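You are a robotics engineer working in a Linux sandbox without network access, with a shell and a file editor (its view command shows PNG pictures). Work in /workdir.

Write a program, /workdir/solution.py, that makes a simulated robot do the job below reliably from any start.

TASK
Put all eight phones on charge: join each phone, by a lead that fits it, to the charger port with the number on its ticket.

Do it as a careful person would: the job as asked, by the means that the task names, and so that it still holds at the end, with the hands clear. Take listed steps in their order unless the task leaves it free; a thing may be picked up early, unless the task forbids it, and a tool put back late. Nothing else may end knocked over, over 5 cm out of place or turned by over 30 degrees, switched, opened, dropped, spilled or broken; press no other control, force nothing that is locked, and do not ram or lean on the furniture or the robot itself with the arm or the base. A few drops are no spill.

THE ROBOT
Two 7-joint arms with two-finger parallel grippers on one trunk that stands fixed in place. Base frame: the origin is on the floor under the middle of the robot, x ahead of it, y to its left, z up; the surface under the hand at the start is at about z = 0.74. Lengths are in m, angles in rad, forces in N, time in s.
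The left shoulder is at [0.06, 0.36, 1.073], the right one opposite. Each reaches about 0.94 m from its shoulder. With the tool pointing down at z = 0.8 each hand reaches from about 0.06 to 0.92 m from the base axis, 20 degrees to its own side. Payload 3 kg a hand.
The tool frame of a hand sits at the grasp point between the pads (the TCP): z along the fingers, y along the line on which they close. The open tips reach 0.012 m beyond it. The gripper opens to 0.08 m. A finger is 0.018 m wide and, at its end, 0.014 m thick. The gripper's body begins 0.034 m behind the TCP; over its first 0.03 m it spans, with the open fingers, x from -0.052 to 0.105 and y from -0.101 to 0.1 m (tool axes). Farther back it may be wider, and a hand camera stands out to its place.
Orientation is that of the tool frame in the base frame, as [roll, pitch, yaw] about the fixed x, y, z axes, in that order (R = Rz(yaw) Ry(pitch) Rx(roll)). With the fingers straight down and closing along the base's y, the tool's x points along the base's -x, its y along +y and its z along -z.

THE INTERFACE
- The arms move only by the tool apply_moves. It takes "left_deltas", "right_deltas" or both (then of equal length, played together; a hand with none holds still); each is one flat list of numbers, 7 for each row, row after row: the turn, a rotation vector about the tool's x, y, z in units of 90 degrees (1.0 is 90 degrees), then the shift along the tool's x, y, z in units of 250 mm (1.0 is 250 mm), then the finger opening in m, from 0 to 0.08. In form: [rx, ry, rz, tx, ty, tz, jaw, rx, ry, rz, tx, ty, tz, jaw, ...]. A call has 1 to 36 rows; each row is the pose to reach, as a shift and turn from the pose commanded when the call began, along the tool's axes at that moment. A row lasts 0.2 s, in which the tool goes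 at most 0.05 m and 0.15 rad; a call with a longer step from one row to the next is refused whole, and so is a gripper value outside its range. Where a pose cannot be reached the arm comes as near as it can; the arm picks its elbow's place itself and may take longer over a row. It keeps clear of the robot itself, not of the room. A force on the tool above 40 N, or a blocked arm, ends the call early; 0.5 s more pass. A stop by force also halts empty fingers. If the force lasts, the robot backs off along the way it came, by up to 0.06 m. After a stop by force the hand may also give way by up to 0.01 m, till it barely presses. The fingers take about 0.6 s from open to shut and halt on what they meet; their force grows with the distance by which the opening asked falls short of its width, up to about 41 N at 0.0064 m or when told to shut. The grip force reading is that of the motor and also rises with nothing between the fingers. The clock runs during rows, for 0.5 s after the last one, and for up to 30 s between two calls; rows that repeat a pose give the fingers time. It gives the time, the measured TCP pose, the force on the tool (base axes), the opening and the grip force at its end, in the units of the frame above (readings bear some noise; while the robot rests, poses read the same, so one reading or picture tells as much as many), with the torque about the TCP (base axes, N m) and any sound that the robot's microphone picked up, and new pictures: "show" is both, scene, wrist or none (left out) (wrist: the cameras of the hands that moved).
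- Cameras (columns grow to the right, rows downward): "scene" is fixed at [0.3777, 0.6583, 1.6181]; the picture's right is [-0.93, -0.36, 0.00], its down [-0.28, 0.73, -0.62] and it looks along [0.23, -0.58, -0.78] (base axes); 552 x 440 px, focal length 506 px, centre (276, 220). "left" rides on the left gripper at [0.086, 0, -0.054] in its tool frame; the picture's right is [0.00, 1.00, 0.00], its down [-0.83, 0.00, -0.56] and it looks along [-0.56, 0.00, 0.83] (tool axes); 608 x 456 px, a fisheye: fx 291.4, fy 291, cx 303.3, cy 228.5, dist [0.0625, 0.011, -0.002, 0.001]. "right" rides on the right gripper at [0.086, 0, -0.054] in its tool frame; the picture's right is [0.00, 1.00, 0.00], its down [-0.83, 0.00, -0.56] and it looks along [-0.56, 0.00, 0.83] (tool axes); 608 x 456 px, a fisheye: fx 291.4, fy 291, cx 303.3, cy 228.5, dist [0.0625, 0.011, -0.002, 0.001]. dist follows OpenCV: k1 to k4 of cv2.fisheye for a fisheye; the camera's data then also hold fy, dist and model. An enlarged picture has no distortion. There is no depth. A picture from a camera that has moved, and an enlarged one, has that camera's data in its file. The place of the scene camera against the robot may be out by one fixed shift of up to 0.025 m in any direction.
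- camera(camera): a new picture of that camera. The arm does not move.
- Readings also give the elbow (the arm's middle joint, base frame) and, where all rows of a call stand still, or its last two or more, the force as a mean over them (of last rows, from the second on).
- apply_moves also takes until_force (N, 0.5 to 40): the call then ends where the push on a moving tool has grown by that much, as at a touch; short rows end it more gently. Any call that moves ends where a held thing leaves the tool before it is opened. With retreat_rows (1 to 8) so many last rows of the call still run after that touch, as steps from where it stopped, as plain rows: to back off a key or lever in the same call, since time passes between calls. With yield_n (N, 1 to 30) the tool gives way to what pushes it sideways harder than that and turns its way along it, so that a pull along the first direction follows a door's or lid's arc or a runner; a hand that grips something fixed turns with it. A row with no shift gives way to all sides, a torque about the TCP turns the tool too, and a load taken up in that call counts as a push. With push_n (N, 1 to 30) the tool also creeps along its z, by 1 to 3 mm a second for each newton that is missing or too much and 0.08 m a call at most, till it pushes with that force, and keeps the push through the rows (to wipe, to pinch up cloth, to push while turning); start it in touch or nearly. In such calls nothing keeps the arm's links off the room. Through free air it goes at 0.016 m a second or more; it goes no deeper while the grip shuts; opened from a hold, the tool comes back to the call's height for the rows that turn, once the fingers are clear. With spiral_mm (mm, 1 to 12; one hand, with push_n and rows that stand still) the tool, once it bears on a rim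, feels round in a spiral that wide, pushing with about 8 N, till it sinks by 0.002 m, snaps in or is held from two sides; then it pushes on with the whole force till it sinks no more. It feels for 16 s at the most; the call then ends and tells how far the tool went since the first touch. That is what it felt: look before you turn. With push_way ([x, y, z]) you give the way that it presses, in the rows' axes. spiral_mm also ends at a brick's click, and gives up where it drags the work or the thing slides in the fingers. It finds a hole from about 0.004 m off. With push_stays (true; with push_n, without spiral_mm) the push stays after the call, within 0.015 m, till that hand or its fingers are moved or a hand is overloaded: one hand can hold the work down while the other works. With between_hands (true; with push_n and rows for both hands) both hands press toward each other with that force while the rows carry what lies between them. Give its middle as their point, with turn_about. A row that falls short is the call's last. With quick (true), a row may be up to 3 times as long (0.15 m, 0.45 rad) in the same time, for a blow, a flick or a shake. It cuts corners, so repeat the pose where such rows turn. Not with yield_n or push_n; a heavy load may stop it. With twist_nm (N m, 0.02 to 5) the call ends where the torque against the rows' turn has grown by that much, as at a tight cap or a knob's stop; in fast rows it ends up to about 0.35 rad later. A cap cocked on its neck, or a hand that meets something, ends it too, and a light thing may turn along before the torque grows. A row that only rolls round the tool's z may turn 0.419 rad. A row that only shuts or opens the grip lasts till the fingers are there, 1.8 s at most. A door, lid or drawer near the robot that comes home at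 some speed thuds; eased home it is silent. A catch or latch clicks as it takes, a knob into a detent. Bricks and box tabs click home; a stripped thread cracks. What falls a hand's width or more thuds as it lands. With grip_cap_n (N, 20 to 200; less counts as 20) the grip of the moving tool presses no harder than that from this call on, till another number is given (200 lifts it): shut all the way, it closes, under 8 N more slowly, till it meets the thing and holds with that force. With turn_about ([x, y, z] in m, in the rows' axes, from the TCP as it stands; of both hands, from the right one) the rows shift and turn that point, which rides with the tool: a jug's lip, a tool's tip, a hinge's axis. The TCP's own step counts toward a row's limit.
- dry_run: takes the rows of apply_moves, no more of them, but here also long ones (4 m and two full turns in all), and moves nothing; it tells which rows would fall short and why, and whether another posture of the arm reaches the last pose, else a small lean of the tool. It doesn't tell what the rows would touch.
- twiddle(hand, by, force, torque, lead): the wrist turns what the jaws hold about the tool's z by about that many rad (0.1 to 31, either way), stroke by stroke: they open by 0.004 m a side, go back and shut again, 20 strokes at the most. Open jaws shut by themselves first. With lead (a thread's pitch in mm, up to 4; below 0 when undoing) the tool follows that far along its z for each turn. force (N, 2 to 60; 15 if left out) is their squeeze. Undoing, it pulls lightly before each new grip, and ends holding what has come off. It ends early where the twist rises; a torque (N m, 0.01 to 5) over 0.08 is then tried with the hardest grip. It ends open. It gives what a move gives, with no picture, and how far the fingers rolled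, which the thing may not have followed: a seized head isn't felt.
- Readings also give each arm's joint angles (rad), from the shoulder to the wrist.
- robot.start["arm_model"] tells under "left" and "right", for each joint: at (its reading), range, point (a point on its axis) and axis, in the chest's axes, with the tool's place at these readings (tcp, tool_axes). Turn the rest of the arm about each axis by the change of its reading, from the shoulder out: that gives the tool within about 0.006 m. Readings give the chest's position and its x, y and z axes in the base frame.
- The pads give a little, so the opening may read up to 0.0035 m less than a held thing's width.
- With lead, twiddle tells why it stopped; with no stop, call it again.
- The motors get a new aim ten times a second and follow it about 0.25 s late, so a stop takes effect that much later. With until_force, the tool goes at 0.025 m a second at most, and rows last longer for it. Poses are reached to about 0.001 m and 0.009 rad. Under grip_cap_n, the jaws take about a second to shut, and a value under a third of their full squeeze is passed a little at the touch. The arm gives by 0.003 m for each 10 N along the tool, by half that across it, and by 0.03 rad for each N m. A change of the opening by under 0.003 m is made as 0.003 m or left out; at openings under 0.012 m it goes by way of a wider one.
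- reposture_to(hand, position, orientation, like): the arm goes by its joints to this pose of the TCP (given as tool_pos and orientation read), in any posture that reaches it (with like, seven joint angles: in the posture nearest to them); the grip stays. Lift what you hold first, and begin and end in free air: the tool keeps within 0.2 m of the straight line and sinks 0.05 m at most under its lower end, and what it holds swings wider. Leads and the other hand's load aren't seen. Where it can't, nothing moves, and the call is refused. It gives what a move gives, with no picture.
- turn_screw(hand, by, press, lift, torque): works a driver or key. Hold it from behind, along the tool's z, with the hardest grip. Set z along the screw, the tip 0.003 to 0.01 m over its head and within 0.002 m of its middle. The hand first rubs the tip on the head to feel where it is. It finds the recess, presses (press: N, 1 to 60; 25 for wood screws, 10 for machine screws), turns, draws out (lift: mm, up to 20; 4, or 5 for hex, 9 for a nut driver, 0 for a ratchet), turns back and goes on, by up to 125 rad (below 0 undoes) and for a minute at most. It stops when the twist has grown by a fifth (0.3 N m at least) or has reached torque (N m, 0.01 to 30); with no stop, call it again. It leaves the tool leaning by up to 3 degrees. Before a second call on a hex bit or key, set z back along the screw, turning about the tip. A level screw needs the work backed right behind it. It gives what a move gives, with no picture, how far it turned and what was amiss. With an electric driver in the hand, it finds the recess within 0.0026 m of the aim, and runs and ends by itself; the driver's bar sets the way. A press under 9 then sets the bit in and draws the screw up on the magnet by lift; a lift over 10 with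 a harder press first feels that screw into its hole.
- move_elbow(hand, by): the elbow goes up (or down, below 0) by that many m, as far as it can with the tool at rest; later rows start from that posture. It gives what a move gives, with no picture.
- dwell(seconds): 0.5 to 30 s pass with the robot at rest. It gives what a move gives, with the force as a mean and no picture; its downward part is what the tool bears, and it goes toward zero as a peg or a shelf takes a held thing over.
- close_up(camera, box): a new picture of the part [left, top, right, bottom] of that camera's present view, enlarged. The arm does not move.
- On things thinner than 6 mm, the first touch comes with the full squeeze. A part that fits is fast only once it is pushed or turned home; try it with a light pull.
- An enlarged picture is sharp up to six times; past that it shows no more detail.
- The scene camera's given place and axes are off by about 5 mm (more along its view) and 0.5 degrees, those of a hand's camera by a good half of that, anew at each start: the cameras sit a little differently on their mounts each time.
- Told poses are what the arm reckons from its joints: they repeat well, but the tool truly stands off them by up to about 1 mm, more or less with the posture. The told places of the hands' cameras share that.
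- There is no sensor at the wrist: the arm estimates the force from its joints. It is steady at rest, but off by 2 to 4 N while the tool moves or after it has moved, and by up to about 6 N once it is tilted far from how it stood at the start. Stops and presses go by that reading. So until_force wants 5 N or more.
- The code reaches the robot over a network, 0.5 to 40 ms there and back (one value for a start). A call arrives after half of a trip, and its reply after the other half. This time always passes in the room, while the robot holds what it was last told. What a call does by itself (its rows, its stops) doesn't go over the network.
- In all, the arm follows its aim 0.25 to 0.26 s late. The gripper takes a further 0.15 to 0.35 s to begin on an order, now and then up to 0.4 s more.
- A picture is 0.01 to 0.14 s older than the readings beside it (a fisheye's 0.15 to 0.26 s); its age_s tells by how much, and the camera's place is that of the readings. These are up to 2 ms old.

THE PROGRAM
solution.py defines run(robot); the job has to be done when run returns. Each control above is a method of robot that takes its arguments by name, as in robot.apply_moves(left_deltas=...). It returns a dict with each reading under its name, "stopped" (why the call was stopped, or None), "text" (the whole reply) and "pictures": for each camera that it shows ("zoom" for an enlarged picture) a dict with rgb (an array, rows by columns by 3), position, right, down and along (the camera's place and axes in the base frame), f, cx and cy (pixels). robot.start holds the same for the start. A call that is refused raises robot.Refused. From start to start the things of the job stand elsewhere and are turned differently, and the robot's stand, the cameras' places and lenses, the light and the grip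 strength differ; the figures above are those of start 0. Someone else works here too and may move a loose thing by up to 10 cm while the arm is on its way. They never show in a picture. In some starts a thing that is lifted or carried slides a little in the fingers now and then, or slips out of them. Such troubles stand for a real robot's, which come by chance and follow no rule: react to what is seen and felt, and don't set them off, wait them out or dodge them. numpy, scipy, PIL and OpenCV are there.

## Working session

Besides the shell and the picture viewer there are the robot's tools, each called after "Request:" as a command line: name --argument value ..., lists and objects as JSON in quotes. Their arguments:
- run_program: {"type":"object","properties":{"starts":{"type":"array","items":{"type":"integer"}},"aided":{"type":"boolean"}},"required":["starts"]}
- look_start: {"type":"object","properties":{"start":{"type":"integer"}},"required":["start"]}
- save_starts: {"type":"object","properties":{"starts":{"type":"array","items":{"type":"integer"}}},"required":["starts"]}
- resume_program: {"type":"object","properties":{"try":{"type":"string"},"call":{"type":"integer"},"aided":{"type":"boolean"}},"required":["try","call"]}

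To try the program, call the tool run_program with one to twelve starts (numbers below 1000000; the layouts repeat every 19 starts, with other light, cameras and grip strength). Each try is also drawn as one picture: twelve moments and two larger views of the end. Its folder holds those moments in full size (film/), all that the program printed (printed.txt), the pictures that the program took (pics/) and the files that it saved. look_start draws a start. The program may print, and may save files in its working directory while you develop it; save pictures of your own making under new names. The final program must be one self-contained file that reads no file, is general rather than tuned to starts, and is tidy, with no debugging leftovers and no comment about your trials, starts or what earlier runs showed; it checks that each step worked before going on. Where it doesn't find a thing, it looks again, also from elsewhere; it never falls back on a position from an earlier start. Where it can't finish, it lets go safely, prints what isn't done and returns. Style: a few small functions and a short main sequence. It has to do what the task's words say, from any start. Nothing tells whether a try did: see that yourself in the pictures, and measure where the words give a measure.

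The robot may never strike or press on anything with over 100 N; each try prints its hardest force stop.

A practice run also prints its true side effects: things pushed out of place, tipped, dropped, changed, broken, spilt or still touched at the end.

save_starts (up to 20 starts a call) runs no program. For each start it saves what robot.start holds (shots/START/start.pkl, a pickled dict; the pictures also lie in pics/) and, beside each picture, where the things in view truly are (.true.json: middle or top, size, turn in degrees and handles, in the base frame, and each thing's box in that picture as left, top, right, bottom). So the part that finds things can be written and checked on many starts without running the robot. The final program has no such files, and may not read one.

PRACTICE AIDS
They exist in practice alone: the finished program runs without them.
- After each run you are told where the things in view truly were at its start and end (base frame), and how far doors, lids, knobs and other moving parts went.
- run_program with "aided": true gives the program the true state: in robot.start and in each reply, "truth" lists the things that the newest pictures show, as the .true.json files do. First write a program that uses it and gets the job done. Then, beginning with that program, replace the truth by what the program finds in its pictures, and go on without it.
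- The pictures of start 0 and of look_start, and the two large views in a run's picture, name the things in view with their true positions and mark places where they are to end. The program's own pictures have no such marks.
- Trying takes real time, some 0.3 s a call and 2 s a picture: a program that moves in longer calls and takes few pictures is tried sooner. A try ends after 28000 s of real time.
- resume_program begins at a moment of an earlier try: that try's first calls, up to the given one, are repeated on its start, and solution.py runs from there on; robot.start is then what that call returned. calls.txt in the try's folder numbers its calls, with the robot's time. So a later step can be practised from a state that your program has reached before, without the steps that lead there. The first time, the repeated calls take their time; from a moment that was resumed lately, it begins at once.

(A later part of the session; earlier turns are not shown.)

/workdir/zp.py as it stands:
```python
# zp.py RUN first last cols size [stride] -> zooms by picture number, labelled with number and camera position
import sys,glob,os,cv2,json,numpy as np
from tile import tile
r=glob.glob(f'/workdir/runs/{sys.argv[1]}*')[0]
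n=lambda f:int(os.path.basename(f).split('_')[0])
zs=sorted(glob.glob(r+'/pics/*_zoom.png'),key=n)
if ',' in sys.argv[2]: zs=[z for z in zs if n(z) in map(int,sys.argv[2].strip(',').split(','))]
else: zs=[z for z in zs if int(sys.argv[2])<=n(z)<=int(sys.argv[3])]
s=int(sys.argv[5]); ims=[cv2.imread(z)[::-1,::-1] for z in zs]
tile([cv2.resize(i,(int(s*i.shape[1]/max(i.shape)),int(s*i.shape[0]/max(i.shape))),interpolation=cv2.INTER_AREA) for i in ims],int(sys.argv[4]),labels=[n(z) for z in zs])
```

```bash
cd /workdir; cat src/h_*.py; cat src/g_*.py
```

```text
# ---------------------------------------------------------------- the phones, and keeping them in order

FLUSH = 0.0011      # how far a plug that is home may seem to stand out
SHOWS = {'A': 0.5, 'C': 0.38, 'round': 0.35}    # how plainly the outline of a plug in its port shows at least
NEAR_ENOUGH = 0.02      # how far from its place a phone is left alone once it has its plug or was slid back
ON_BRACKETS = np.array([0, 0, 0.004, 0, -0.03, 0])      # how a phone's pose differs while its front lies on the brackets


class Phone:
    """A phone, and for the two ends of its lead: their kinds of plug, their ports and whether they sit in them."""

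    def __init__(self, ticket, socket, port):
        self.number, self.face, self.kinds = ticket.number, ticket.face, KINDS[:2] if socket == 'C' else KINDS[2:]
        self.home, self.to_port = np.r_[ticket.middle, 0, 0, 0], port - ticket.middle
        self.seated, self.presses, self.fetches, self.confirmed = [False, False], [0, 0], 0, False
        self.lies(self.home)

    def lies(self, pose, slid_back=False):
        """Note the pose of the phone's ticket, and whether the phone was slid back as far as it goes."""
        self.pose, self.shift, self.axes, self.slid_back = pose, pose - self.home, turn(*pose[3:]), slid_back
        self.ports, self.frames = (CHARGER_PORTS[self.number - 1], pose[:3] + self.axes @ self.to_port), (np.eye(3), self.axes)

    @property
    def astray(self):
        return abs(flat(self.shift)) > (NEAR_ENOUGH if self.seated[1] or self.slid_back else 0.003) or abs(self.shift[3]) > 0.25


def unfinished(phones):
    return [phone for phone in phones if not all(phone.seated)]


def plugs_in(phones):
    return sum(sum(phone.seated) for phone in phones)


def find_phone(arm, slot, ticket):
    """Look at a phone's end, from further views if need be, for the kind and place of the port halfway up it."""
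    for offset in ([-0.05, 0, 0.06], [-0.07, 0.02, 0.06], [-0.04, -0.02, 0.09]):
        arm.go(slot + offset, tool_axes(), rest=2)
        view = arm.look(slot + 0.006 * UP, 0.03)
        finds = {name: find_port(view, slot + height * UP, name) for name, height in PORT_HEIGHTS.items()}
        name = max(finds, key=lambda name: finds[name][1] - 80 * abs(2 * PORT_HEIGHTS[name] - (ticket.middle - slot)[2]))
        note('phone', view, slot); print('phone', ticket.number, name, finds[name][0], [round(float(f[1]), 2) for f in finds.values()], ticket.middle - slot)  # dev
        if finds[name][1] > PLAIN:
            return Phone(ticket, name, finds[name][0])
    return Phone(ticket, name, slot + PORT_HEIGHTS[name] * UP)


def find_phones(arm, tickets):
    """The phones on this arm's side, in the order of work; the outer upper one is last, as all leads get drawn across it."""
    slots = [5, 0, 1, 4] if arm.side > 0 else [3, 2, 6, 7]
    arm.go(SLOTS[slots[0]] + [-0.05, 0, 0.15], tool_axes())
    phones = [find_phone(arm, SLOTS[slot], tickets[slot]) for slot in slots]
    park(arm)
    return phones


def all_in_place(arm, phones):
    """Whether a glance from the post shows each ticket where it was last."""
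    view = arm.look([phone.pose[:3] for phone in phones], 0.03)
    note('glance', view); print('glance', np.round([likeness([view], phone.face, phone.pose) for phone in phones], 2))  # dev
    return all(likeness([view], phone.face, phone.pose) > 0.35 for phone in phones)


def over_rack(arm, x, z, pitch):
    arm.jaw = 0.08
    arm.rise(0.18)
    arm.move(np.array([x, arm.side * 0.088, z]), tool_axes(0, pitch), rest=2)


def find_strays(arm, phones):
    """Look at the rack from two places, and note where phones have got to that no longer lie where they were."""
    views = []
    for post in ((0.15, 0.26, -0.3), (0.04, 0.25, -0.1)):
        over_rack(arm, *post)
        views.append(arm.look([[x, arm.side * y, z] for x, z in ((-0.1, 0), (0.2, 0.09)) for y in (-0.03, 0.24)]))
    note('top', *views, [(p.face, p.pose) for p in phones])  # dev
    for _ in phones:    # the plainest first, as one phone may hide another
        finds = [(*find_ticket(views, phone.face, arm.side, np.array([other.pose[:3] for other in phones if other is not phone])), phone)
                 for phone in phones if likeness(views, phone.face, phone.pose) < 0.55]
        print('tickets', np.round([likeness(views, p.face, p.pose) for p in phones], 2), [(p.number, round(float(s), 2), (q - p.home).round(3)) for s, q, p in finds])  # dev
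        finds = [find for find in finds if find[0] > 0.7 and abs(flat(find[1] - find[2].pose)) > 0.003]
        if finds:
            _, pose, phone = max(finds, key=lambda find: find[0])
            phone.lies(pose)
        if len(finds) < 2:
            break
    return [phone for phone in phones if likeness(views, phone.face, phone.pose) > 0.2]


def can_slide_back(phone):
    """Whether a stray phone still lies on its shelf with its far end, roughly straight and within the hand's reach."""
    far_end = phone.pose[:3] + 0.1 * phone.axes[:, 0]
    return phone.fetches < 3 and abs(phone.pose[3]) < 0.7 and far_end[2] > phone.home[2] - 0.012 and phone.shift[0] < 0.04


def grip_phone(arm, phone):
    """Take a phone by its sides, close behind its port."""
    axes, behind = phone.axes @ tool_axes(0, 0.4), np.clip(0.04 - phone.shift[0], 0.014, 0.04)
    pos = phone.ports[1] + phone.axes @ [behind, 0, 0.001] - FINGER_TIP * axes[:, 2]
    arm.jaw = 0.08 if phone.kinds[1].name == 'C' else 0.062
    arm.go(spot(flat(pos) - 0.05, 0.22), axes)
    arm.go(pos + [-0.005, 0, 0.022], axes, step=0.025)
    arm.move(pos, axes, until_force=10, rest=1)
    print('at phone', (1e3 * (arm.pos - pos)).round(1))  # dev
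    if arm.pos[2] < pos[2] + 0.004:
        arm.grip(0)
    print('at phone', arm.width); note('g', arm.look(arm.pos + arm.axes @ [-0.006, 0, 0.008], 0.06))  # dev
    if arm.jaw or arm.width < 0.04:
        raise Failed(f'the fingers did not get hold of phone {phone.number}')


def press(arm, goal):
    """Push the held plug firmly, no farther than the arm gives beyond goal."""
    for force in (9, 24):
        arm.move(np.array([goal + 0.011, *arm.pos[1:]]), until_force=force, step=0.001)
        print('press', force, arm.reply['stopped'] is not None, round(1e3 * (arm.pos[0] - goal), 1))  # dev


def put_back(arm, phone):
    """Slide a stray phone into its cradle as far as it goes: by its plug if that lies before the cradle, else by its sides."""
    print(f'Ticket {phone.number}: the phone has left its cradle.')
    phone.fetches += 1
    shift = phone.shift
    by_plug = phone.seated[1] and shift[0] < 0
    print('PUT BACK', phone.number, shift, by_plug)  # dev
    if by_plug:
        grip_seated(arm, phone, 1)
    else:
        grip_phone(arm, phone)
    axes, home = phone.axes.T @ arm.axes, phone.home[:3] + (arm.pos - phone.pose[:3]) @ phone.axes
    if shift[0] > -0.013 and abs(shift[1]) < 0.002 and abs(shift[3]) < 0.04:    # still between its brackets
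        arm.move(np.array([home[0] - 0.004 * np.sign(shift[0]), *arm.pos[1:]]), until_force=8, step=0.002)
    else:
        lift = 0.005 + 0.01 * ramp(-shift[0], 0.02, 0.07) * (abs(shift[1]) > 0.003)    # to pass sideways over a bracket
        before = home + [min(shift[0], -0.02), 0, lift]
        for pos in (spot(flat(arm.pos), max(arm.pos[2], before[2])), before):
            arm.move(pos, turn(0, (0.005 - lift) / 0.14) @ axes if pos is before else None, until_force=10, step=0.003)
            print('lined', arm.reply['stopped'] is not None, (1e3 * (arm.pos - home)).round(1))  # dev
        arm.move(home + [0.002, 0, 0.0045], turn(0, -0.03 * (not by_plug)) @ axes, until_force=8, step=0.002)
    short = min(arm.pos[0] - home[0], 0)
    print('slid', arm.reply['stopped'] is not None, (1e3 * (arm.pos - home)).round(1)); note('g', arm.look(arm.pos + arm.axes @ [-0.006, 0, 0.008], 0.06))  # dev
    if by_plug and short > -NEAR_ENOUGH:
        press(arm, arm.pos[0] + 0.002)
    release(arm, 0.004 if by_plug else 0.012, at_phone=True)
    phone.lies(phone.home + (short < -0.003) * (ON_BRACKETS + [short, 0, 0, 0, 0, 0]), slid_back=True)


def stands_out(view, phone):
    """How plainly a phone's plug shows from above, and how far it stands out, measured from the ticket."""
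    shifts = [np.array([x, y, 0, 0, 0, 0]) for x, y in product(span(0.003, 0.00025), span(0.002, 0.001))]
    shift = max(shifts, key=lambda shift: likeness([view], phone.face, phone.pose + shift))
    return seat(view, phone.kinds[1], phone.ports[1] + shift[:3], phone.axes)


def loose_plugs(arm, phones):
    """The plugs that ought to be home but don't show so, from the front or from above; each as (phone, end)."""
    plugs = [(phone, end) for phone in phones for end in (0, 1) if phone.seated[end] and not (end and phone.astray)]
    over_rack(arm, -0.02, 0.2, 0.2)
    views = {(phone, end): arm.look(phone.ports[end] - [BODY, 0, 0], 0.032) for phone, end in plugs}
    for (phone, end), view in views.items(): note('check', view, phone.ports[end], phone.kinds[end].name, True)  # dev
    shows = {(phone, end): seat(view, phone.kinds[end], phone.ports[end], phone.frames[end])[0] for (phone, end), view in views.items()}
    front = dict(shows); gaps = {}  # dev
    for upper, post in ((False, (0.06, 0.22, -0.15)), (True, (0.15, 0.24, -0.3))):
        over_rack(arm, *post)
        for phone in (phone for phone, end in plugs if end and upper == (phone.home[2] > 0.06)):
            view = arm.look(phone.ports[1] + [0.016, 0, 0], 0.05)
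            plain, out = stands_out(view, phone)
            note('gap', view, phone.ports[1], plain, out); gaps[phone, 1] = '/%.2f/%.1f' % (plain, out * 1e3)  # dev
            shows[phone, 1] = 0 if plain > SHOWS[phone.kinds[1].name] and out > FLUSH else max(shows[phone, 1], plain)
    print('seats', ' '.join('%d%s:%.2f%s' % (p.number, 'Ap'[e], front[p, e], gaps.get((p, e), '')) for p, e in plugs))  # dev
    return [(phone, end) for phone, end in plugs if shows[phone, end] < SHOWS[phone.kinds[end].name]]


def mend_one(arm, phones):
    """Put one stray phone back or press one loose plug home; gives whether there was any to do."""
    seen = find_strays(arm, phones)
    for phone in sorted(seen, key=lambda phone: -phone.pose[2]):
        if phone.astray and can_slide_back(phone):
            put_back(arm, phone)
            return True
    loose = loose_plugs(arm, phones)
    for phone in phones:
        phone.confirmed = phone in seen and (phone, 0) not in loose and (phone, 1) not in loose
    for phone, end in loose:
        if phone.presses[end] < 2 and (phone in seen or not end):
            print(f'Ticket {phone.number}: the {phone.kinds[end].name} plug does not show as home.')
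            phone.presses[end] += 1
            print('PRESS', phone.number, end)  # dev
            if end and phone.shift[0] < -0.003 and not phone.slid_back and can_slide_back(phone):
                put_back(arm, phone)
            else:
                grip_seated(arm, phone, end)
                press(arm, arm.pos[0] + 0.002)
                release(arm, 0.004, at_phone=end == 1)
            return True
    return False


def mend(arm, phones):
    """Look at the phones and their plugs, and put right what is amiss, till nothing is left that can be."""
    for _ in range(10):
        try:
            if not mend_one(arm, phones):
                return
        except Failed as failure:
            print(f'Looking again, as {failure}.')
            let_go(arm, 0.004)

# ---------------------------------------------------------------- the job

PATIENCE = 10   # how many steps in a row may pass on one side without one more plug going in


def survey(arm, phones, former, tried):
    """Look at the table and make out the leads on it."""
    scene, anchors = look_down(arm), []
    for phone, end in product(phones, (0, 1)):
        if phone.seated[end] and not all(phone.seated):
            anchors.append(Plug(phone.kinds[end], *scene.low + scene.cells(phone.ports[end] - [BODY, 0, 0]) * scene.step, 0))
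            anchors[-1].phone, anchors[-1].score = phone, 20
    table = Table(arm, scene, anchors, [phone.kinds[0].shade for phone in unfinished(phones)], former, tried)
    note('over', arm.side, arm.views, table.plugs, table.leads, anchors, former)  # dev
    print('leads', round(arm.reply['time']), [(''.join('-' if not p else p.kind.name[0] + '!' * int(abs(p.roll) > 1) + '*' * bool(p.phone) for p in l.plugs), round(next(c for o in scene.offers for c, _, m in o if m.path is l.path) + 8 * sum(p.score for p in l.plugs if p))) for l in table.leads], len(table.plugs))  # dev
    return table


def choose(table, phones):
    """The lead to work on and the phone it is for: a begun lead first, then one that lies on top and is easy to grip."""
    waiting, choices = [phone for phone in phones if not any(phone.seated)], []
    for lead in table.leads:
        begun = [plug.phone for plug in lead.plugs if plug and plug.phone]
        if begun:
            return lead, begun[0]
        cost = 3 * lead.burden + sum(1.5 * table.tries(flat(plug.pos)) if plug else 5 for plug in lead.plugs) + table.awkward(lead)
        choices += [(cost + 0.5 * rank + 2.5 * (phone is phones[-1]), lead, phone)
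                    for rank, phone in enumerate(waiting) if phone.kinds[0].shade == lead.shade]
        print('choices', round(float(lead.burden), 1), round(float(table.awkward(lead)), 1), round(float(cost), 1))  # dev
    if not choices:
        raise Failed('no lead for the remaining phones is in sight')
    return min(choices, key=lambda choice: choice[0])[1:]


def connect_charger(arm, helper, table, lead, phone, hold, upend=False):
    """Lift the lead that is held by its charger end clear of the others, let it down on top of them and plug that end in."""
    hang_out(arm, table.free_place(lead, 1.5 * arm.side, phone.ports[0]) + 0.02 + 0.02j * arm.side, -arm.side, upend)
    plug_in(arm, helper, hold, phone, 0)


def connect(arm, helper, table, lead, phone, yaw):
    """Pick up the end of a lead that is to go in next and plug it in; if it can only be gripped askew, lay it straight."""
    end = int(phone.seated[0])
    plug = inspect(arm, lead.plugs[end], yaw)
    yaw = grip_yaw(arm, flat(plug.pos), plug.heading)
    if yaw is None:
        raise Failed('the hand has no room at the plug')
    skew, hold = abs(wrap(yaw - plug.heading)), take_plug(arm, plug, yaw, lean_for(arm, phone.ports[end]))
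    if skew > 0.5:
        yaw = arm.side * (1 - np.pi if skew > np.pi / 2 else end)
        put_down(arm, table.free_place(lead, yaw, phone.ports[0] if end else None), yaw, hold.lean * (skew < np.pi / 2))
    elif end:
        lift_off(arm)
        plug_in(arm, helper, hold, phone, end)
    else:
        connect_charger(arm, helper, table, lead, phone, hold)


def take_anywhere(arm, table, lead):
    """Get hold of a loose lead by its cable or else by its phone end; gives how long it will hang from the hand."""
    grips, plug = table.cable_grips(lead, int(lead.plugs[0] is None)), lead.plugs[1]
    grip = min(grips, key=lambda grip: grip.cost, default=None)
    yaw = grip_yaw(arm, flat(plug.pos), plug.heading) if plug and not table.crowded(plug) else None
    if yaw is not None and (not grip or grip.cost > 6 + 8 * table.tries(flat(plug.pos))):
        table.tried.append(flat(plug.pos))
        take_plug(arm, inspect(arm, plug, yaw), yaw, 0)
        return LEAD_LENGTH
    if not grip:
        raise Failed('a lead offers no place to grip it')
    take_cable(arm, table, grip)
    return max(grip.length, LEAD_LENGTH - grip.length)


def start_over(arm, helper, table, lead, phone):
    """Lift a lead, out of its port or off the table, till it hangs free, and lay it out anew."""
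    print(f'Ticket {phone.number}: laying its lead out anew.')
    print('fetch back', phone.seated)  # dev
    if phone.seated[0]:
        return connect_charger(arm, helper, table, lead, phone, unplug(arm, phone, 0), upend=True)
    length, lane = LEAD_LENGTH, 1j * table.free_place(lead, 0).imag
    if phone.seated[1]:
        unplug(arm, phone, 1)
    else:
        length = take_anywhere(arm, table, lead)
    hang_out(arm, 0.2 + lane, 0)
    arm.go(spot(0.2 + lane, length + 0.03), step=0.02)
    put_down(arm, -0.02 + lane, 0)


def take_back(arm, table, lead, phone):
    """Unplug a begun lead that has caught on another, and lay it down: the other comes free when lifted by its own end."""
    print(f'Ticket {phone.number}: its lead has caught on another.')
    place = table.free_place(lead, 0.5 * arm.side)
    unplug(arm, phone, 0)
    arm.rise(0.2)
    put_down(arm, place, 0.5 * arm.side)
    table.tried += [place + 0.006] * 4


def advance(arm, helper, table, lead, phone):
    """Plug in a lead's next end, or else lay it out so that this can be done; each try at one place takes another way."""
    end = int(phone.seated[0])
    plug = None if phone.seated[1] else lead.plugs[end]
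    place = flat((plug or lead.plugs[1 - end]).pos)
    tries = table.tries(place)
    table.tried.append(place)
    if end and (lead.burden > 0.4 or (tries % 3 == 2 and not plug)):
        return take_back(arm, table, lead, phone)
    yaw = grip_yaw(arm, place, plug.heading) if plug and on_table(plug.pos, 0.006) else None
    pull = table.plan_pull(lead, end) if plug and (yaw is None or tries or table.crowded(plug)) else None
    ways = (['grip'] * (yaw is not None) + ['pull'] * bool(pull))[::-1 if pull and table.crowded(plug) else 1]
    ways = (ways + ways)[:3 - end] + ['start over']
    way = ways[tries % len(ways)]
    print('way', way[:5], ways, tries, plug and plug.pos, plug and round(plug.heading, 2))  # dev
    if way == 'grip':
        connect(arm, helper, table, lead, phone, yaw)
    elif way == 'pull':
        drag(arm, table, pull)
    else:
        start_over(arm, helper, table, lead, phone)


def charge_side(arm, helper, phones):
    """Connect these phones, looking at the table before each step, and at the rack if it seems amiss or all are in."""
    leads, tried, counts = [], [], [plugs_in(phones)]
    while len(counts) - np.argmax(counts) <= PATIENCE:
        try:
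            take_post(arm)
            if arm.heard('pop') or not unfinished(phones) or not all_in_place(arm, phones):
                mend(arm, phones)
                if not unfinished(phones):
                    break
                take_post(arm)
            table = survey(arm, phones, leads, tried)
            leads, seated = table.leads, plugs_in(phones)
            advance(arm, helper, table, *choose(table, phones))
            if plugs_in(phones) > seated:
                tried.clear()
        except (Failed, arm.robot.Refused) as failure:
            print(f'Looking again, as {failure}.')
            give_up(arm)
        counts.append(plugs_in(phones))
    rackview(arm)  # dev
    park(arm)


def report(phones):
    faults = {'Not on charge': unfinished(phones),
              'Not back in their cradles': [phone for phone in phones if phone.astray],
              'Not seen with both plugs home': [phone for phone in phones if all(phone.seated) and not phone.confirmed]}
    lines = [f'{fault}: tickets {sorted(phone.number for phone in some)}.' for fault, some in faults.items() if some]
    print('\n'.join(lines) or 'All eight phones are on charge.')


def run(robot):
    sounds = []
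    left, right = Arm(robot, 'left', sounds), Arm(robot, 'right', sounds)
    try:
        locate_rack([left, right])
        tickets = calibrate([left, right])
        save_state([left, right], [tuple(t) for t in tickets])  # dev
        if DEV_LEFT: return charge_side(left, right, find_phones(left, tickets))  # dev
        sides = [(left, right, find_phones(left, tickets)), (right, left, find_phones(right, tickets))]
    except Failed as failure:
        return print(f'No phone is on charge: {failure}')
    for side in sides + sides[:1]:
        charge_side(*side)
    report(sides[0][2] + sides[1][2])cat: 'src/h_*.py': No such file or directory
```

```bash
cd /workdir; python zp.py 091_start67 844,846,901,903,930,932 0 3 480; cp view/t.png view/t67.png; python zp.py 091_start69 684,703,726,728,811,813,858,860,1068,1070,1093,1095 0 4 400; cp view/t.png view/t69.png; ls runs/091_start69 runs/091_start67; cat src/f_hands.py
```

```text
runs/091_start67:
calls.txt
film
film.png
pics
printed.txt
solution.py

runs/091_start69:
calls.txt
film
film.png
pics
printed.txt
solution.py

# ---------------------------------------------------------------- picking up and laying down

GAP = 0.0025    # between an open finger and the plug
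HANGING = 0.5   # the height of the hand at which a lead hangs clear of the table
STIFFNESS = 2600    # of the arm in a level push, in N/m

# How a plug is held: its middle in the tool frame, the hand's lean at which it lies level, its roll,
# and whether it was set square in the fingers rather than picked off the table.
Hold = namedtuple('Hold', 'kind middle lean roll square')


def take_post(arm):
    """Bring the camera high over this arm's side of the table."""
    arm.jaw = 0.08
    arm.rise(0.18)
    arm.jaw, post = 0.03, (np.array([0.11, arm.side * 0.335, 0.39]), tool_axes(0, -0.35))
    arm.move(*post, rest=2)
    arm.unwind()
    arm.go(*post)


def look_down(arm):
    """A map of this arm's side of the table, seen from its post."""
    xs, ys = (-0.21, 0.045, 0.3), np.sort(arm.side * np.array([-0.03, 0.27, 0.57]))
    views = [arm.look(plane([0, 0, 0], [1, 0, 0], [0, 1, 0], xs[i:i + 2], ys[j:j + 2]), 0.004) for i in (0, 1) for j in (0, 1)]
    arm.views = views  # dev
    return Map(views, [xs[0], ys[0]], [xs[2], ys[2]])


def hover(arm, place, axes):
    """Bring the hand over a place on the table."""
    if arm.pos[2] > 0.17:
        arm.go(spot(place, 0.16), axes)
    arm.go(spot(place, 0.06), axes, rest=2)


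def touch_down(arm, pos, axes):
    """Lower the hand to a place on the table, slowly and by feel."""
    arm.go(pos + 0.016 * UP, axes, until_force=12)
    arm.move(pos, axes, until_force=7, rest=1)


def let_go(arm, by=0.012):
    """Open the fingers by so much and draw the hand straight up."""
    arm.grip(min(arm.width + by, 0.08))
    arm.move(arm.pos + 0.045 * UP, step=0.02)


def inspect(arm, plug, yaw):
    """Look at a plug from close by, aslant and then from behind; gives how exactly it lies."""
    place, views = flat(plug.pos), []
    asides = place + 1j * np.exp(1j * yaw) * arm.side * np.array([0.08, -0.08, 0.05, -0.05, 0.025, -0.025, 0])
    clear = hand_fits(arm, place + np.outer([0.25, 0.5, 0.75, 1], asides - place), yaw, 0.06).all(0)
    for where in (asides[np.argmax(clear)], place):
        hover(arm, where, tool_axes(yaw))
        views.append(arm.look(plug.pos, 0.04))
    seen = measure(views, plug)
    note('pair', *views, plug, seen); print('close', seen.kind.name, seen.kind.shade, 'at', seen.pos, 'd', (1e3 * (seen.pos - plug.pos)).round(1), 'hd %.2f yaw %.2f roll %.2f pitch %.2f low %.1f score %.2f' % (seen.heading, yaw, seen.roll, seen.pitch, seen.low * 1e3, seen.score), seen.fits)  # dev
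    if seen.score < (0.45 if plug.kind.shade == WHITE else 0.2) or abs(flat(seen.pos) - place) > 0.012:
        raise Failed('the plug is no longer where it was seen')
    return seen


def take_plug(arm, plug, yaw, lean):
    """Grip a plug, if possible so that it lies level when the hand leans by this much, and raise it."""
    about = np.pi * (abs(wrap(yaw - plug.heading)) > np.pi / 2)
    pitch = 0 if about else np.clip(lean + plug.pitch, -0.35 * ramp(plug.pos[0], 0.2, 0.12), lean + 0.05)
    skew, width = abs(wrap(yaw + about - plug.heading)), plug.kind.width * np.cos(plug.roll) + plug.kind.height * abs(np.sin(plug.roll))
    opening = arm.jaw = width / np.cos(skew) + 0.018 * np.tan(skew) + 2 * GAP
    axes, middle = tool_axes(yaw, pitch), plug.pos + GRIP_AT * plug.axes[:, 0]
    roll = plug.roll * (plug.kind.name != 'round')
    depth = min(plug.kind.height / 2 + 0.0015 * abs(np.sin(roll)), middle[2] - 0.0006 - 0.009 * abs(np.sin(pitch)))
    pos = middle + (depth - FINGER_TIP) * axes[:, 2]
    touch_down(arm, pos, axes)
    print('down', (1e3 * (arm.pos - pos)).round(1), arm.reply['stopped'] is not None, 'depth %.1f' % (1e3 * depth))  # dev
    if arm.pos[2] > pos[2] + depth + 0.0008:
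        raise Failed('a finger came down on something')
    arm.grip(0)
    print('width %.1f of %.1f' % (1e3 * arm.width, 1e3 * width))  # dev
    if arm.width > width + 0.0003:      # a cable has got in between: grip above it
        arm.grip(opening)
        arm.move(pos + depth * UP, axes, rest=1)
        arm.grip(0)
        print('again %.1f' % (1e3 * arm.width))  # dev
    if abs(roll) > 0.6 and arm.holds(plug.kind.height):     # the squeeze has set it on edge
        roll = np.sign(roll) * np.pi / 2
    elif abs(roll) < 0.6 and arm.holds(plug.kind.width - 0.0012):   # or flat
        roll = 0.0
    elif not (width - 0.003 < arm.width < width + 0.0003 or holds_square(arm, plug.kind)):
        raise Failed('the fingers did not close on the plug alone')
    hold = Hold(plug.kind, (plug.pos - arm.pos) @ tool_axes(plug.heading, pitch) * [1, 0, 1], pitch - plug.pitch, roll, False)
    arm.go(arm.pos + 0.02 * UP - 0.003 * plug.axes[:, 0], step=0.01)
    return hold


def take_cable(arm, table, grip):
    """Pinch a cable that lies on the table."""
    table.tried.append(grip.place)
    arm.jaw = grip.opening
    hover(arm, grip.place, tool_axes(grip.yaw))
    touch_down(arm, spot(grip.place, FINGER_TIP + 0.0002), tool_axes(grip.yaw))
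    arm.grip(0)
    print('cable', round(arm.pos[2], 4), arm.width)  # dev
    if not 0.0006 < arm.width < 0.003:
        raise Failed('the fingers did not close on the cable alone')


def drag(arm, table, pull):
    """Pull a lead along the table by its cable."""
    note('drag', pull.grip.place, pull.grip.yaw, pull.goal, pull.yaw); print('drag', np.round([pull.cost, pull.grip.place, pull.grip.yaw, pull.goal, pull.yaw], 3))  # dev
    take_cable(arm, table, pull.grip)
    arm.move(spot(pull.grip.place, 0.025), step=0.012)
    arm.move(spot(pull.goal, 0.025), tool_axes(pull.yaw), step=0.005, until_force=8)
    print('dragged', arm.reply['stopped'] is not None, round(abs(flat(arm.pos) - pull.goal), 3))  # dev
    arm.move(spot(flat(arm.pos), 0.016), until_force=7, rest=1)
    let_go(arm)


def lift_off(arm):
    """Raise the held plug from the table, on this side of the rack."""
    arm.go(arm.pos + [-0.012, -arm.side * 0.005, 0.035], step=0.02)
    y = abs(arm.pos[1])
    arm.go(np.array([min(arm.pos[0], 0.12), arm.side * min(y, max(y - 0.05, 0.32)), 0.14]), step=0.03)


def hang_out(arm, place, yaw, upend=False):
    """Lift the held lead, shake off others that have caught on it, and let it hang over a place.

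    If its plug is upended on the way, a loop that lies over the plug's sleeve slides off."""
    middle = spot(0.12 + 0.33j * arm.side, HANGING)
    arm.go(np.array([min(arm.pos[0], 0.15), np.clip(arm.pos[1], -0.38, 0.38), 0.2]), step=0.02)
    arm.go(middle, tool_axes(yaw), step=0.02)
    if upend:
        arm.move(middle - [0, 0.06 * arm.side, 0], tool_axes(-1.2 * arm.side, 1.5), rest=3)
        print('upended', arm.spin_to(tool_axes(-1.2 * arm.side, 1.5)).round(2), arm.reply[arm.name + '_joint angles'])  # dev
        arm.move(middle, tool_axes(yaw))
        arm.unwind()
    arm.play([(np.zeros(3), row % 2 * 0.06 * UP) for row in range(1, 9)], quick=True)
    arm.go(spot(place, HANGING), tool_axes(yaw), step=0.02, rest=3)
    print('hang', np.round(place, 3)); note('hang', arm.look([spot(place), spot(place, 0.25)], 0.15), place)  # dev


def put_down(arm, place, yaw, lean=0.0):
    """Lay what the hand holds on the table."""
    print('put', np.round(place, 3), round(yaw, 2), round(lean, 2))  # dev
    axes = tool_axes(yaw, np.clip(lean, 0, 0.14))
    arm.rise(0.06)
    arm.go(spot(place, np.clip(arm.pos[2], 0.06, 0.14)), axes, step=0.025)
    touch_down(arm, spot(place, 0.0145), axes)
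    let_go(arm)


def leave_rack(arm):
    """Lift what the hand holds clear of the rack and the charger."""
    arm.go(np.array([min(arm.pos[0], 0.17), arm.pos[1], max(arm.pos[2], 0.13)]), step=0.02)


def give_up(arm):
    """After a step that failed: lay down whatever the hand carries, and raise the hand."""
    if arm.jaw == 0 and arm.width > 0.0006 and arm.pos[2] > 0.025:
        with suppress(Failed):
            leave_rack(arm)
            return put_down(arm, 0.08 + 0.36j * arm.side, 0.5 * arm.side)
    let_go(arm, 0.012 if abs(arm.pos[1]) > 0.19 else 0.004)


# ---------------------------------------------------------------- plugging in

# The tries at a port: how far the plug's nose is raised, how far it is trusted that the plug shows low or high
# in the fingers, and which way the port is swept first.
TRIES = [(0.0, (0, 0.5), 0), (-0.04, (1, 1), 1), (0.06, (0, 0), -1)]


class Shifted(Failed):
    """The plug has slid or tilted in the fingers."""


def lean_for(arm, port):
    """How far the hand has to lean forward to reach a port."""
    return 0.14 * (abs(flat(port) - arm.shoulder) > FAR)


def fit_for(hold, least):
    """Whether a plug held like this can be pushed into a port at which the hand has to lean by least."""
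    return abs(hold.roll) < 0.08 and least - (0.06 if hold.kind.name == 'A' else 0.25) < hold.lean < 0.35


def holds_square(arm, kind):
    """Whether the fingers are shut on the sides of such a plug; a round one may be turned any way."""
    return arm.holds(kind.width) or (kind.name == 'round' and arm.holds(kind.width + 0.0026))


def facing(arm, hold, gap=0.0):
    """The pose in which the other hand, pointing at the held plug's tip, has its fingers round the body's front."""
    axes = arm.axes @ tool_axes(0, hold.lean).T @ turn(roll=hold.roll)
    return (arm.pos + arm.axes @ hold.middle + (FINGER_TIP + 0.004 + gap) * axes[:, 0],
            axes @ [[0, 0, -1], [-arm.side, 0, 0], [0, arm.side, 0]])


def regrip(arm, helper, hold, lean):
    """Have the other hand take the held plug and turn it square to the fingers, which then grip it anew."""
    kind = hold.kind
    hold = hold._replace(roll=hold.roll + np.pi * arm.side * (kind.name == 'C' and arm.side * hold.roll < -0.9))
    square = Hold(kind, np.array([GRIP_AT, 0, FINGER_TIP - kind.height / 2 - 0.0005]), lean, 0.0, True)
    if arm.pos[2] < 0.3:
        arm.go(np.array([0.04, arm.side * min(abs(arm.pos[1]), 0.25), 0.2]), tool_axes())
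    arm.go(np.array([0.04, arm.side * 0.08, 0.26]), tool_axes(-arm.side * np.pi / 2, 0.7 + hold.lean), rest=2)
    try:
        helper.jaw = kind.height + 0.024
        helper.go(*facing(arm, hold, 0.1))
        helper.go(*facing(arm, hold, 0.025), step=0.02, rest=1)
        helper.move(*facing(arm, hold), until_force=7, rest=1)
        print('helper', (1e3 * (helper.pos - facing(arm, hold)[0])).round(1), helper.reply['stopped'] is not None, 'roll %.2f' % hold.roll)  # dev
        helper.grip(0)
        print('helper width %.1f' % (1e3 * helper.width)); note('g', arm.look(arm.pos + arm.axes @ [-0.006, 0, 0.008], 0.026))  # dev
        if not kind.height - 0.0022 < helper.width < kind.height + 0.003:
            raise Failed('the other hand did not get hold of the plug')
        arm.grip(kind.width + 0.009)
        helper.move(*facing(arm, square), rest=2)
        print('turned', (1e3 * (helper.pos - facing(arm, square)[0])).round(1), 'width %.1f' % (1e3 * helper.width))  # dev
        arm.grip(0)
    finally:
        helper.grip(kind.height + 0.009)
        helper.move(helper.pos - 0.08 * helper.axes[:, 2], step=0.02)
        park(helper)
    print('regripped %.1f' % (1e3 * arm.width)); note('g', arm.look(arm.pos + arm.axes @ [-0.006, 0, 0.008], 0.026))  # dev
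    arm.go(np.array([0.06, arm.side * 0.2, 0.2]), tool_axes(0, lean))
    if not holds_square(arm, kind):
        raise Failed('the plug did not sit square in the fingers')
    return square


def approach(arm, at_mouth, axes, aside):
    """Bring the held plug before a port, from so far aside as to push away a cable; gives whether nothing was in the way."""
    if np.linalg.norm(arm.pos - at_mouth) > 0.02:
        arm.go(spot(flat(at_mouth) - 0.021, max(at_mouth[2] + 0.025, 0.12)), axes, step=0.025)
        arm.go(at_mouth + [-0.009 if aside else -0.013, aside, 0.02], axes, step=0.03)
        for y in (aside, -aside / 2) if aside else ():
            arm.move(at_mouth + [-0.0055, y, 0.001], axes, until_force=10)
            if arm.reply['stopped']: print('side stop', (1e3 * (arm.pos - at_mouth)).round(1))  # dev
    arm.move(at_mouth - [0.009, 0, 0], axes, until_force=10, rest=2)
    if arm.width < 0.004:
        raise Failed('the plug slipped out of the fingers')
    return np.linalg.norm(arm.pos - at_mouth + [0.009, 0, 0]) < 0.003


def sight(arm, hold, port):
    """Look along the held plug at a port.

    Gives by how much more than reckoned the port lies to the plug's left and the plug is raised, and whether the port shows."""
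    middle = arm.pos + arm.axes @ hold.middle
    plug, view = Plug(hold.kind, *middle[:2], 0, z=middle[2]), arm.look(arm.pos + arm.axes @ [-0.006, 0, 0.008], 0.026)
    seen, score = find_port(view, port, hold.kind.name)
    shows = score > PLAIN / 2
    aside = (seen - port)[1] * shows - aside_in_grip(view, plug)
    lift = lift_in_grip(view, plug) - 0.3 * max(arm.width - hold.kind.width, 0)
    note('port', view, hold.kind, arm.pos, arm.axes, hold.middle, None); print('port', 'lift %.1f' % (1e3 * lift), 'aside %.1f' % (1e3 * aside), 'score %.2f' % score, arm.width)  # dev
    return aside, lift, shows


def sweep(arm, at_mouth, axes, way):
    """Wipe the held plug's tip across a phone's port, to push aside a cable that may hang there."""
    arm.go(at_mouth + [-0.008, 0.013 * way, 0.0025], axes, step=0.01)
    arm.move(arm.pos + [0.014, 0, 0], axes, until_force=6, step=0.001)
    print('touch', (1e3 * (arm.pos - at_mouth)).round(1))  # dev
    arm.move(arm.pos - [0.001, 0, 0], axes)
    arm.move(arm.pos - [0, 0.026 * way, 0], axes, until_force=10)
    print('swept', (1e3 * (arm.pos - at_mouth)).round(1)); note('g', arm.look(arm.pos + arm.axes @ [-0.006, 0, 0.008], 0.026))  # dev


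def push_home(arm, kind, at_mouth, axes, swept):
    """Push the held plug into the port before it, gently till it has found its way; gives whether it snapped in."""
    arm.go(at_mouth - [0.003, 0, 0], axes, step=0.003)
    arm.heard('snap')
    goal = at_mouth + [kind.tip + 0.009, 0, 0]
    for force in (9, 24, 33):
        arm.move(goal, axes, until_force=force, step=0.001)
        print('push', force, arm.reply['stopped'] is not None, (1e3 * (arm.pos - at_mouth)).round(1), arm.sounds)  # dev
        if arm.heard('snap'):
            return True
        least = 0.002 if force > 9 else -0.004 if swept else -0.001
        if not least < arm.pos[0] - at_mouth[0] < kind.tip + 0.004:
            break
        goal[1:] = arm.pos[1:] - [0, 0.0005 * (kind.name == 'round')]
    note('stuck', arm.look(arm.pos + arm.axes @ [-0.006, 0, 0.008], 0.026))  # dev
    return False


def release(arm, by, at_phone):
    """Take back what the arm has given under a push, draw a phone just off its cradle's rear wall, and open by so much."""
    pressed = arm.pos[0]
    arm.move(arm.pos + [min(arm.force[0], 0) / STIFFNESS, 0, 0], rest=1)
    for _ in range(4):
        if at_phone and arm.pos[0] > pressed - 0.0003 and arm.force[0] < 2:
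            arm.move(arm.pos - [0.0006, 0, 0], rest=1)
    let_go(arm, by)


def try_port(arm, hold, port, tilt, trust, way):
    """One try at a port, with the plug's nose raised by tilt and after a sweep this way; gives whether it snapped in."""
    axes = tool_axes(0, hold.lean + tilt - 0.03 * (hold.kind.name == 'round'))
    at_mouth = port - axes @ hold.middle - axes @ tool_axes(0, hold.lean)[0] * (BODY + hold.kind.tip)
    if not approach(arm, at_mouth, axes, -0.014 * arm.side * (hold.kind.name != 'A')):
        print('not there', (1e3 * (arm.pos - at_mouth)).round(1))  # dev
        leave_rack(arm)
        return False
    aside, lift, _ = sight(arm, hold, port)
    if abs(lift) > 0.003 and (way or not hold.square):
        raise Shifted
    # A round plug is kept a little low, as it can else lift its light phone over the cradle's brackets.
    at_mouth += [0, aside, np.clip(-lift * trust[int(lift > 0)], -0.0025, 0.0025) - 0.0008 * (hold.kind.name == 'round')]
    if way and hold.kind.name != 'A':
        sweep(arm, at_mouth, axes, way * arm.side)
    if push_home(arm, hold.kind, at_mouth, axes, bool(way)):
        return True
    too_far = hold.kind.name != 'A' and arm.pos[0] - at_mouth[0] > hold.kind.tip + 0.004
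    arm.move(at_mouth - [0.012, 0, 0], axes, step=0.003, rest=1)
    if too_far and not sight(arm, hold, port)[2]:
        raise Failed('the phone has given way')
    return False


def plug_in(arm, helper, hold, phone, end):
    """Plug the held plug into its port and let it go; if it won't go in, try other ways and then a new grip."""
    port = phone.ports[end]
    for grips in range(2):
        if grips or not fit_for(hold, lean_for(arm, port)):
            hold = regrip(arm, helper, hold, lean_for(arm, port))
        with suppress(Shifted):
            if any(try_port(arm, hold, port, *way) for way in TRIES):
                release(arm, 0.004, at_phone=end == 1)
                phone.seated[end] = True
                print(f'Ticket {phone.number}: the {hold.kind.name} plug is in.')
                note('done', arm.look(port - [0.02, 0, 0], 0.04)); print('== in', phone.number, end, round(arm.reply['time']))  # dev
                return
        leave_rack(arm)
    raise Failed(f'the {hold.kind.name} plug for ticket {phone.number} did not snap in')


def grip_seated(arm, phone, end):
    """Grip the plug that sits in a port; gives how it is held. If the fingers find none there, it is struck off."""
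    kind, port, frame = phone.kinds[end], phone.ports[end], phone.frames[end]
    hold = Hold(kind, np.array([GRIP_AT, 0, FINGER_TIP - kind.height / 2]), lean_for(arm, port), 0.0, True)
    axes = frame @ tool_axes(0, hold.lean)
    pos = port - axes @ hold.middle - BODY * frame[:, 0]
    arm.rise(0.18)
    arm.go(spot(flat(pos) - 0.012, 0.2), axes)
    for room, aside in ((0.01, 0), (0.003, 0), (0.003, 0.001), (0.003, -0.001)):     # neighbours may leave little room
        arm.jaw = kind.width + room
        arm.go(pos + [0, aside, 0.016], axes, step=0.03, rest=2)
        arm.move(pos + [0, aside, 0], axes, until_force=10, rest=1)
        print('at plug', (1e3 * (arm.pos - pos)).round(1))  # dev
        if arm.pos[2] < pos[2] + 0.002:
            break
    else:
        raise Failed('the fingers found no room beside a plug')
    hold = hold._replace(middle=hold.middle + (pos - arm.pos) @ axes * [1, 0, 1])
    arm.grip(0)
    print('at plug', arm.width); note('g', arm.look(arm.pos + arm.axes @ [-0.006, 0, 0.008], 0.04))  # dev
    if arm.width < kind.width - 0.004:
        phone.seated[end] = False
        let_go(arm)
        raise Failed(f'the {kind.name} plug for ticket {phone.number} has come out')
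    return hold


def unplug(arm, phone, end):
    """Grip the plug that sits in a port and draw it out; gives how it is held."""
    hold = grip_seated(arm, phone, end)
    if not holds_square(arm, hold.kind) or not arm.move(arm.pos - 0.02 * phone.frames[end][:, 0], step=0.002, rest=1):
        let_go(arm, 0.004)
        raise Failed('the plug did not come out of its port')
    phone.seated[end] = False
    leave_rack(arm)
    return hold
```

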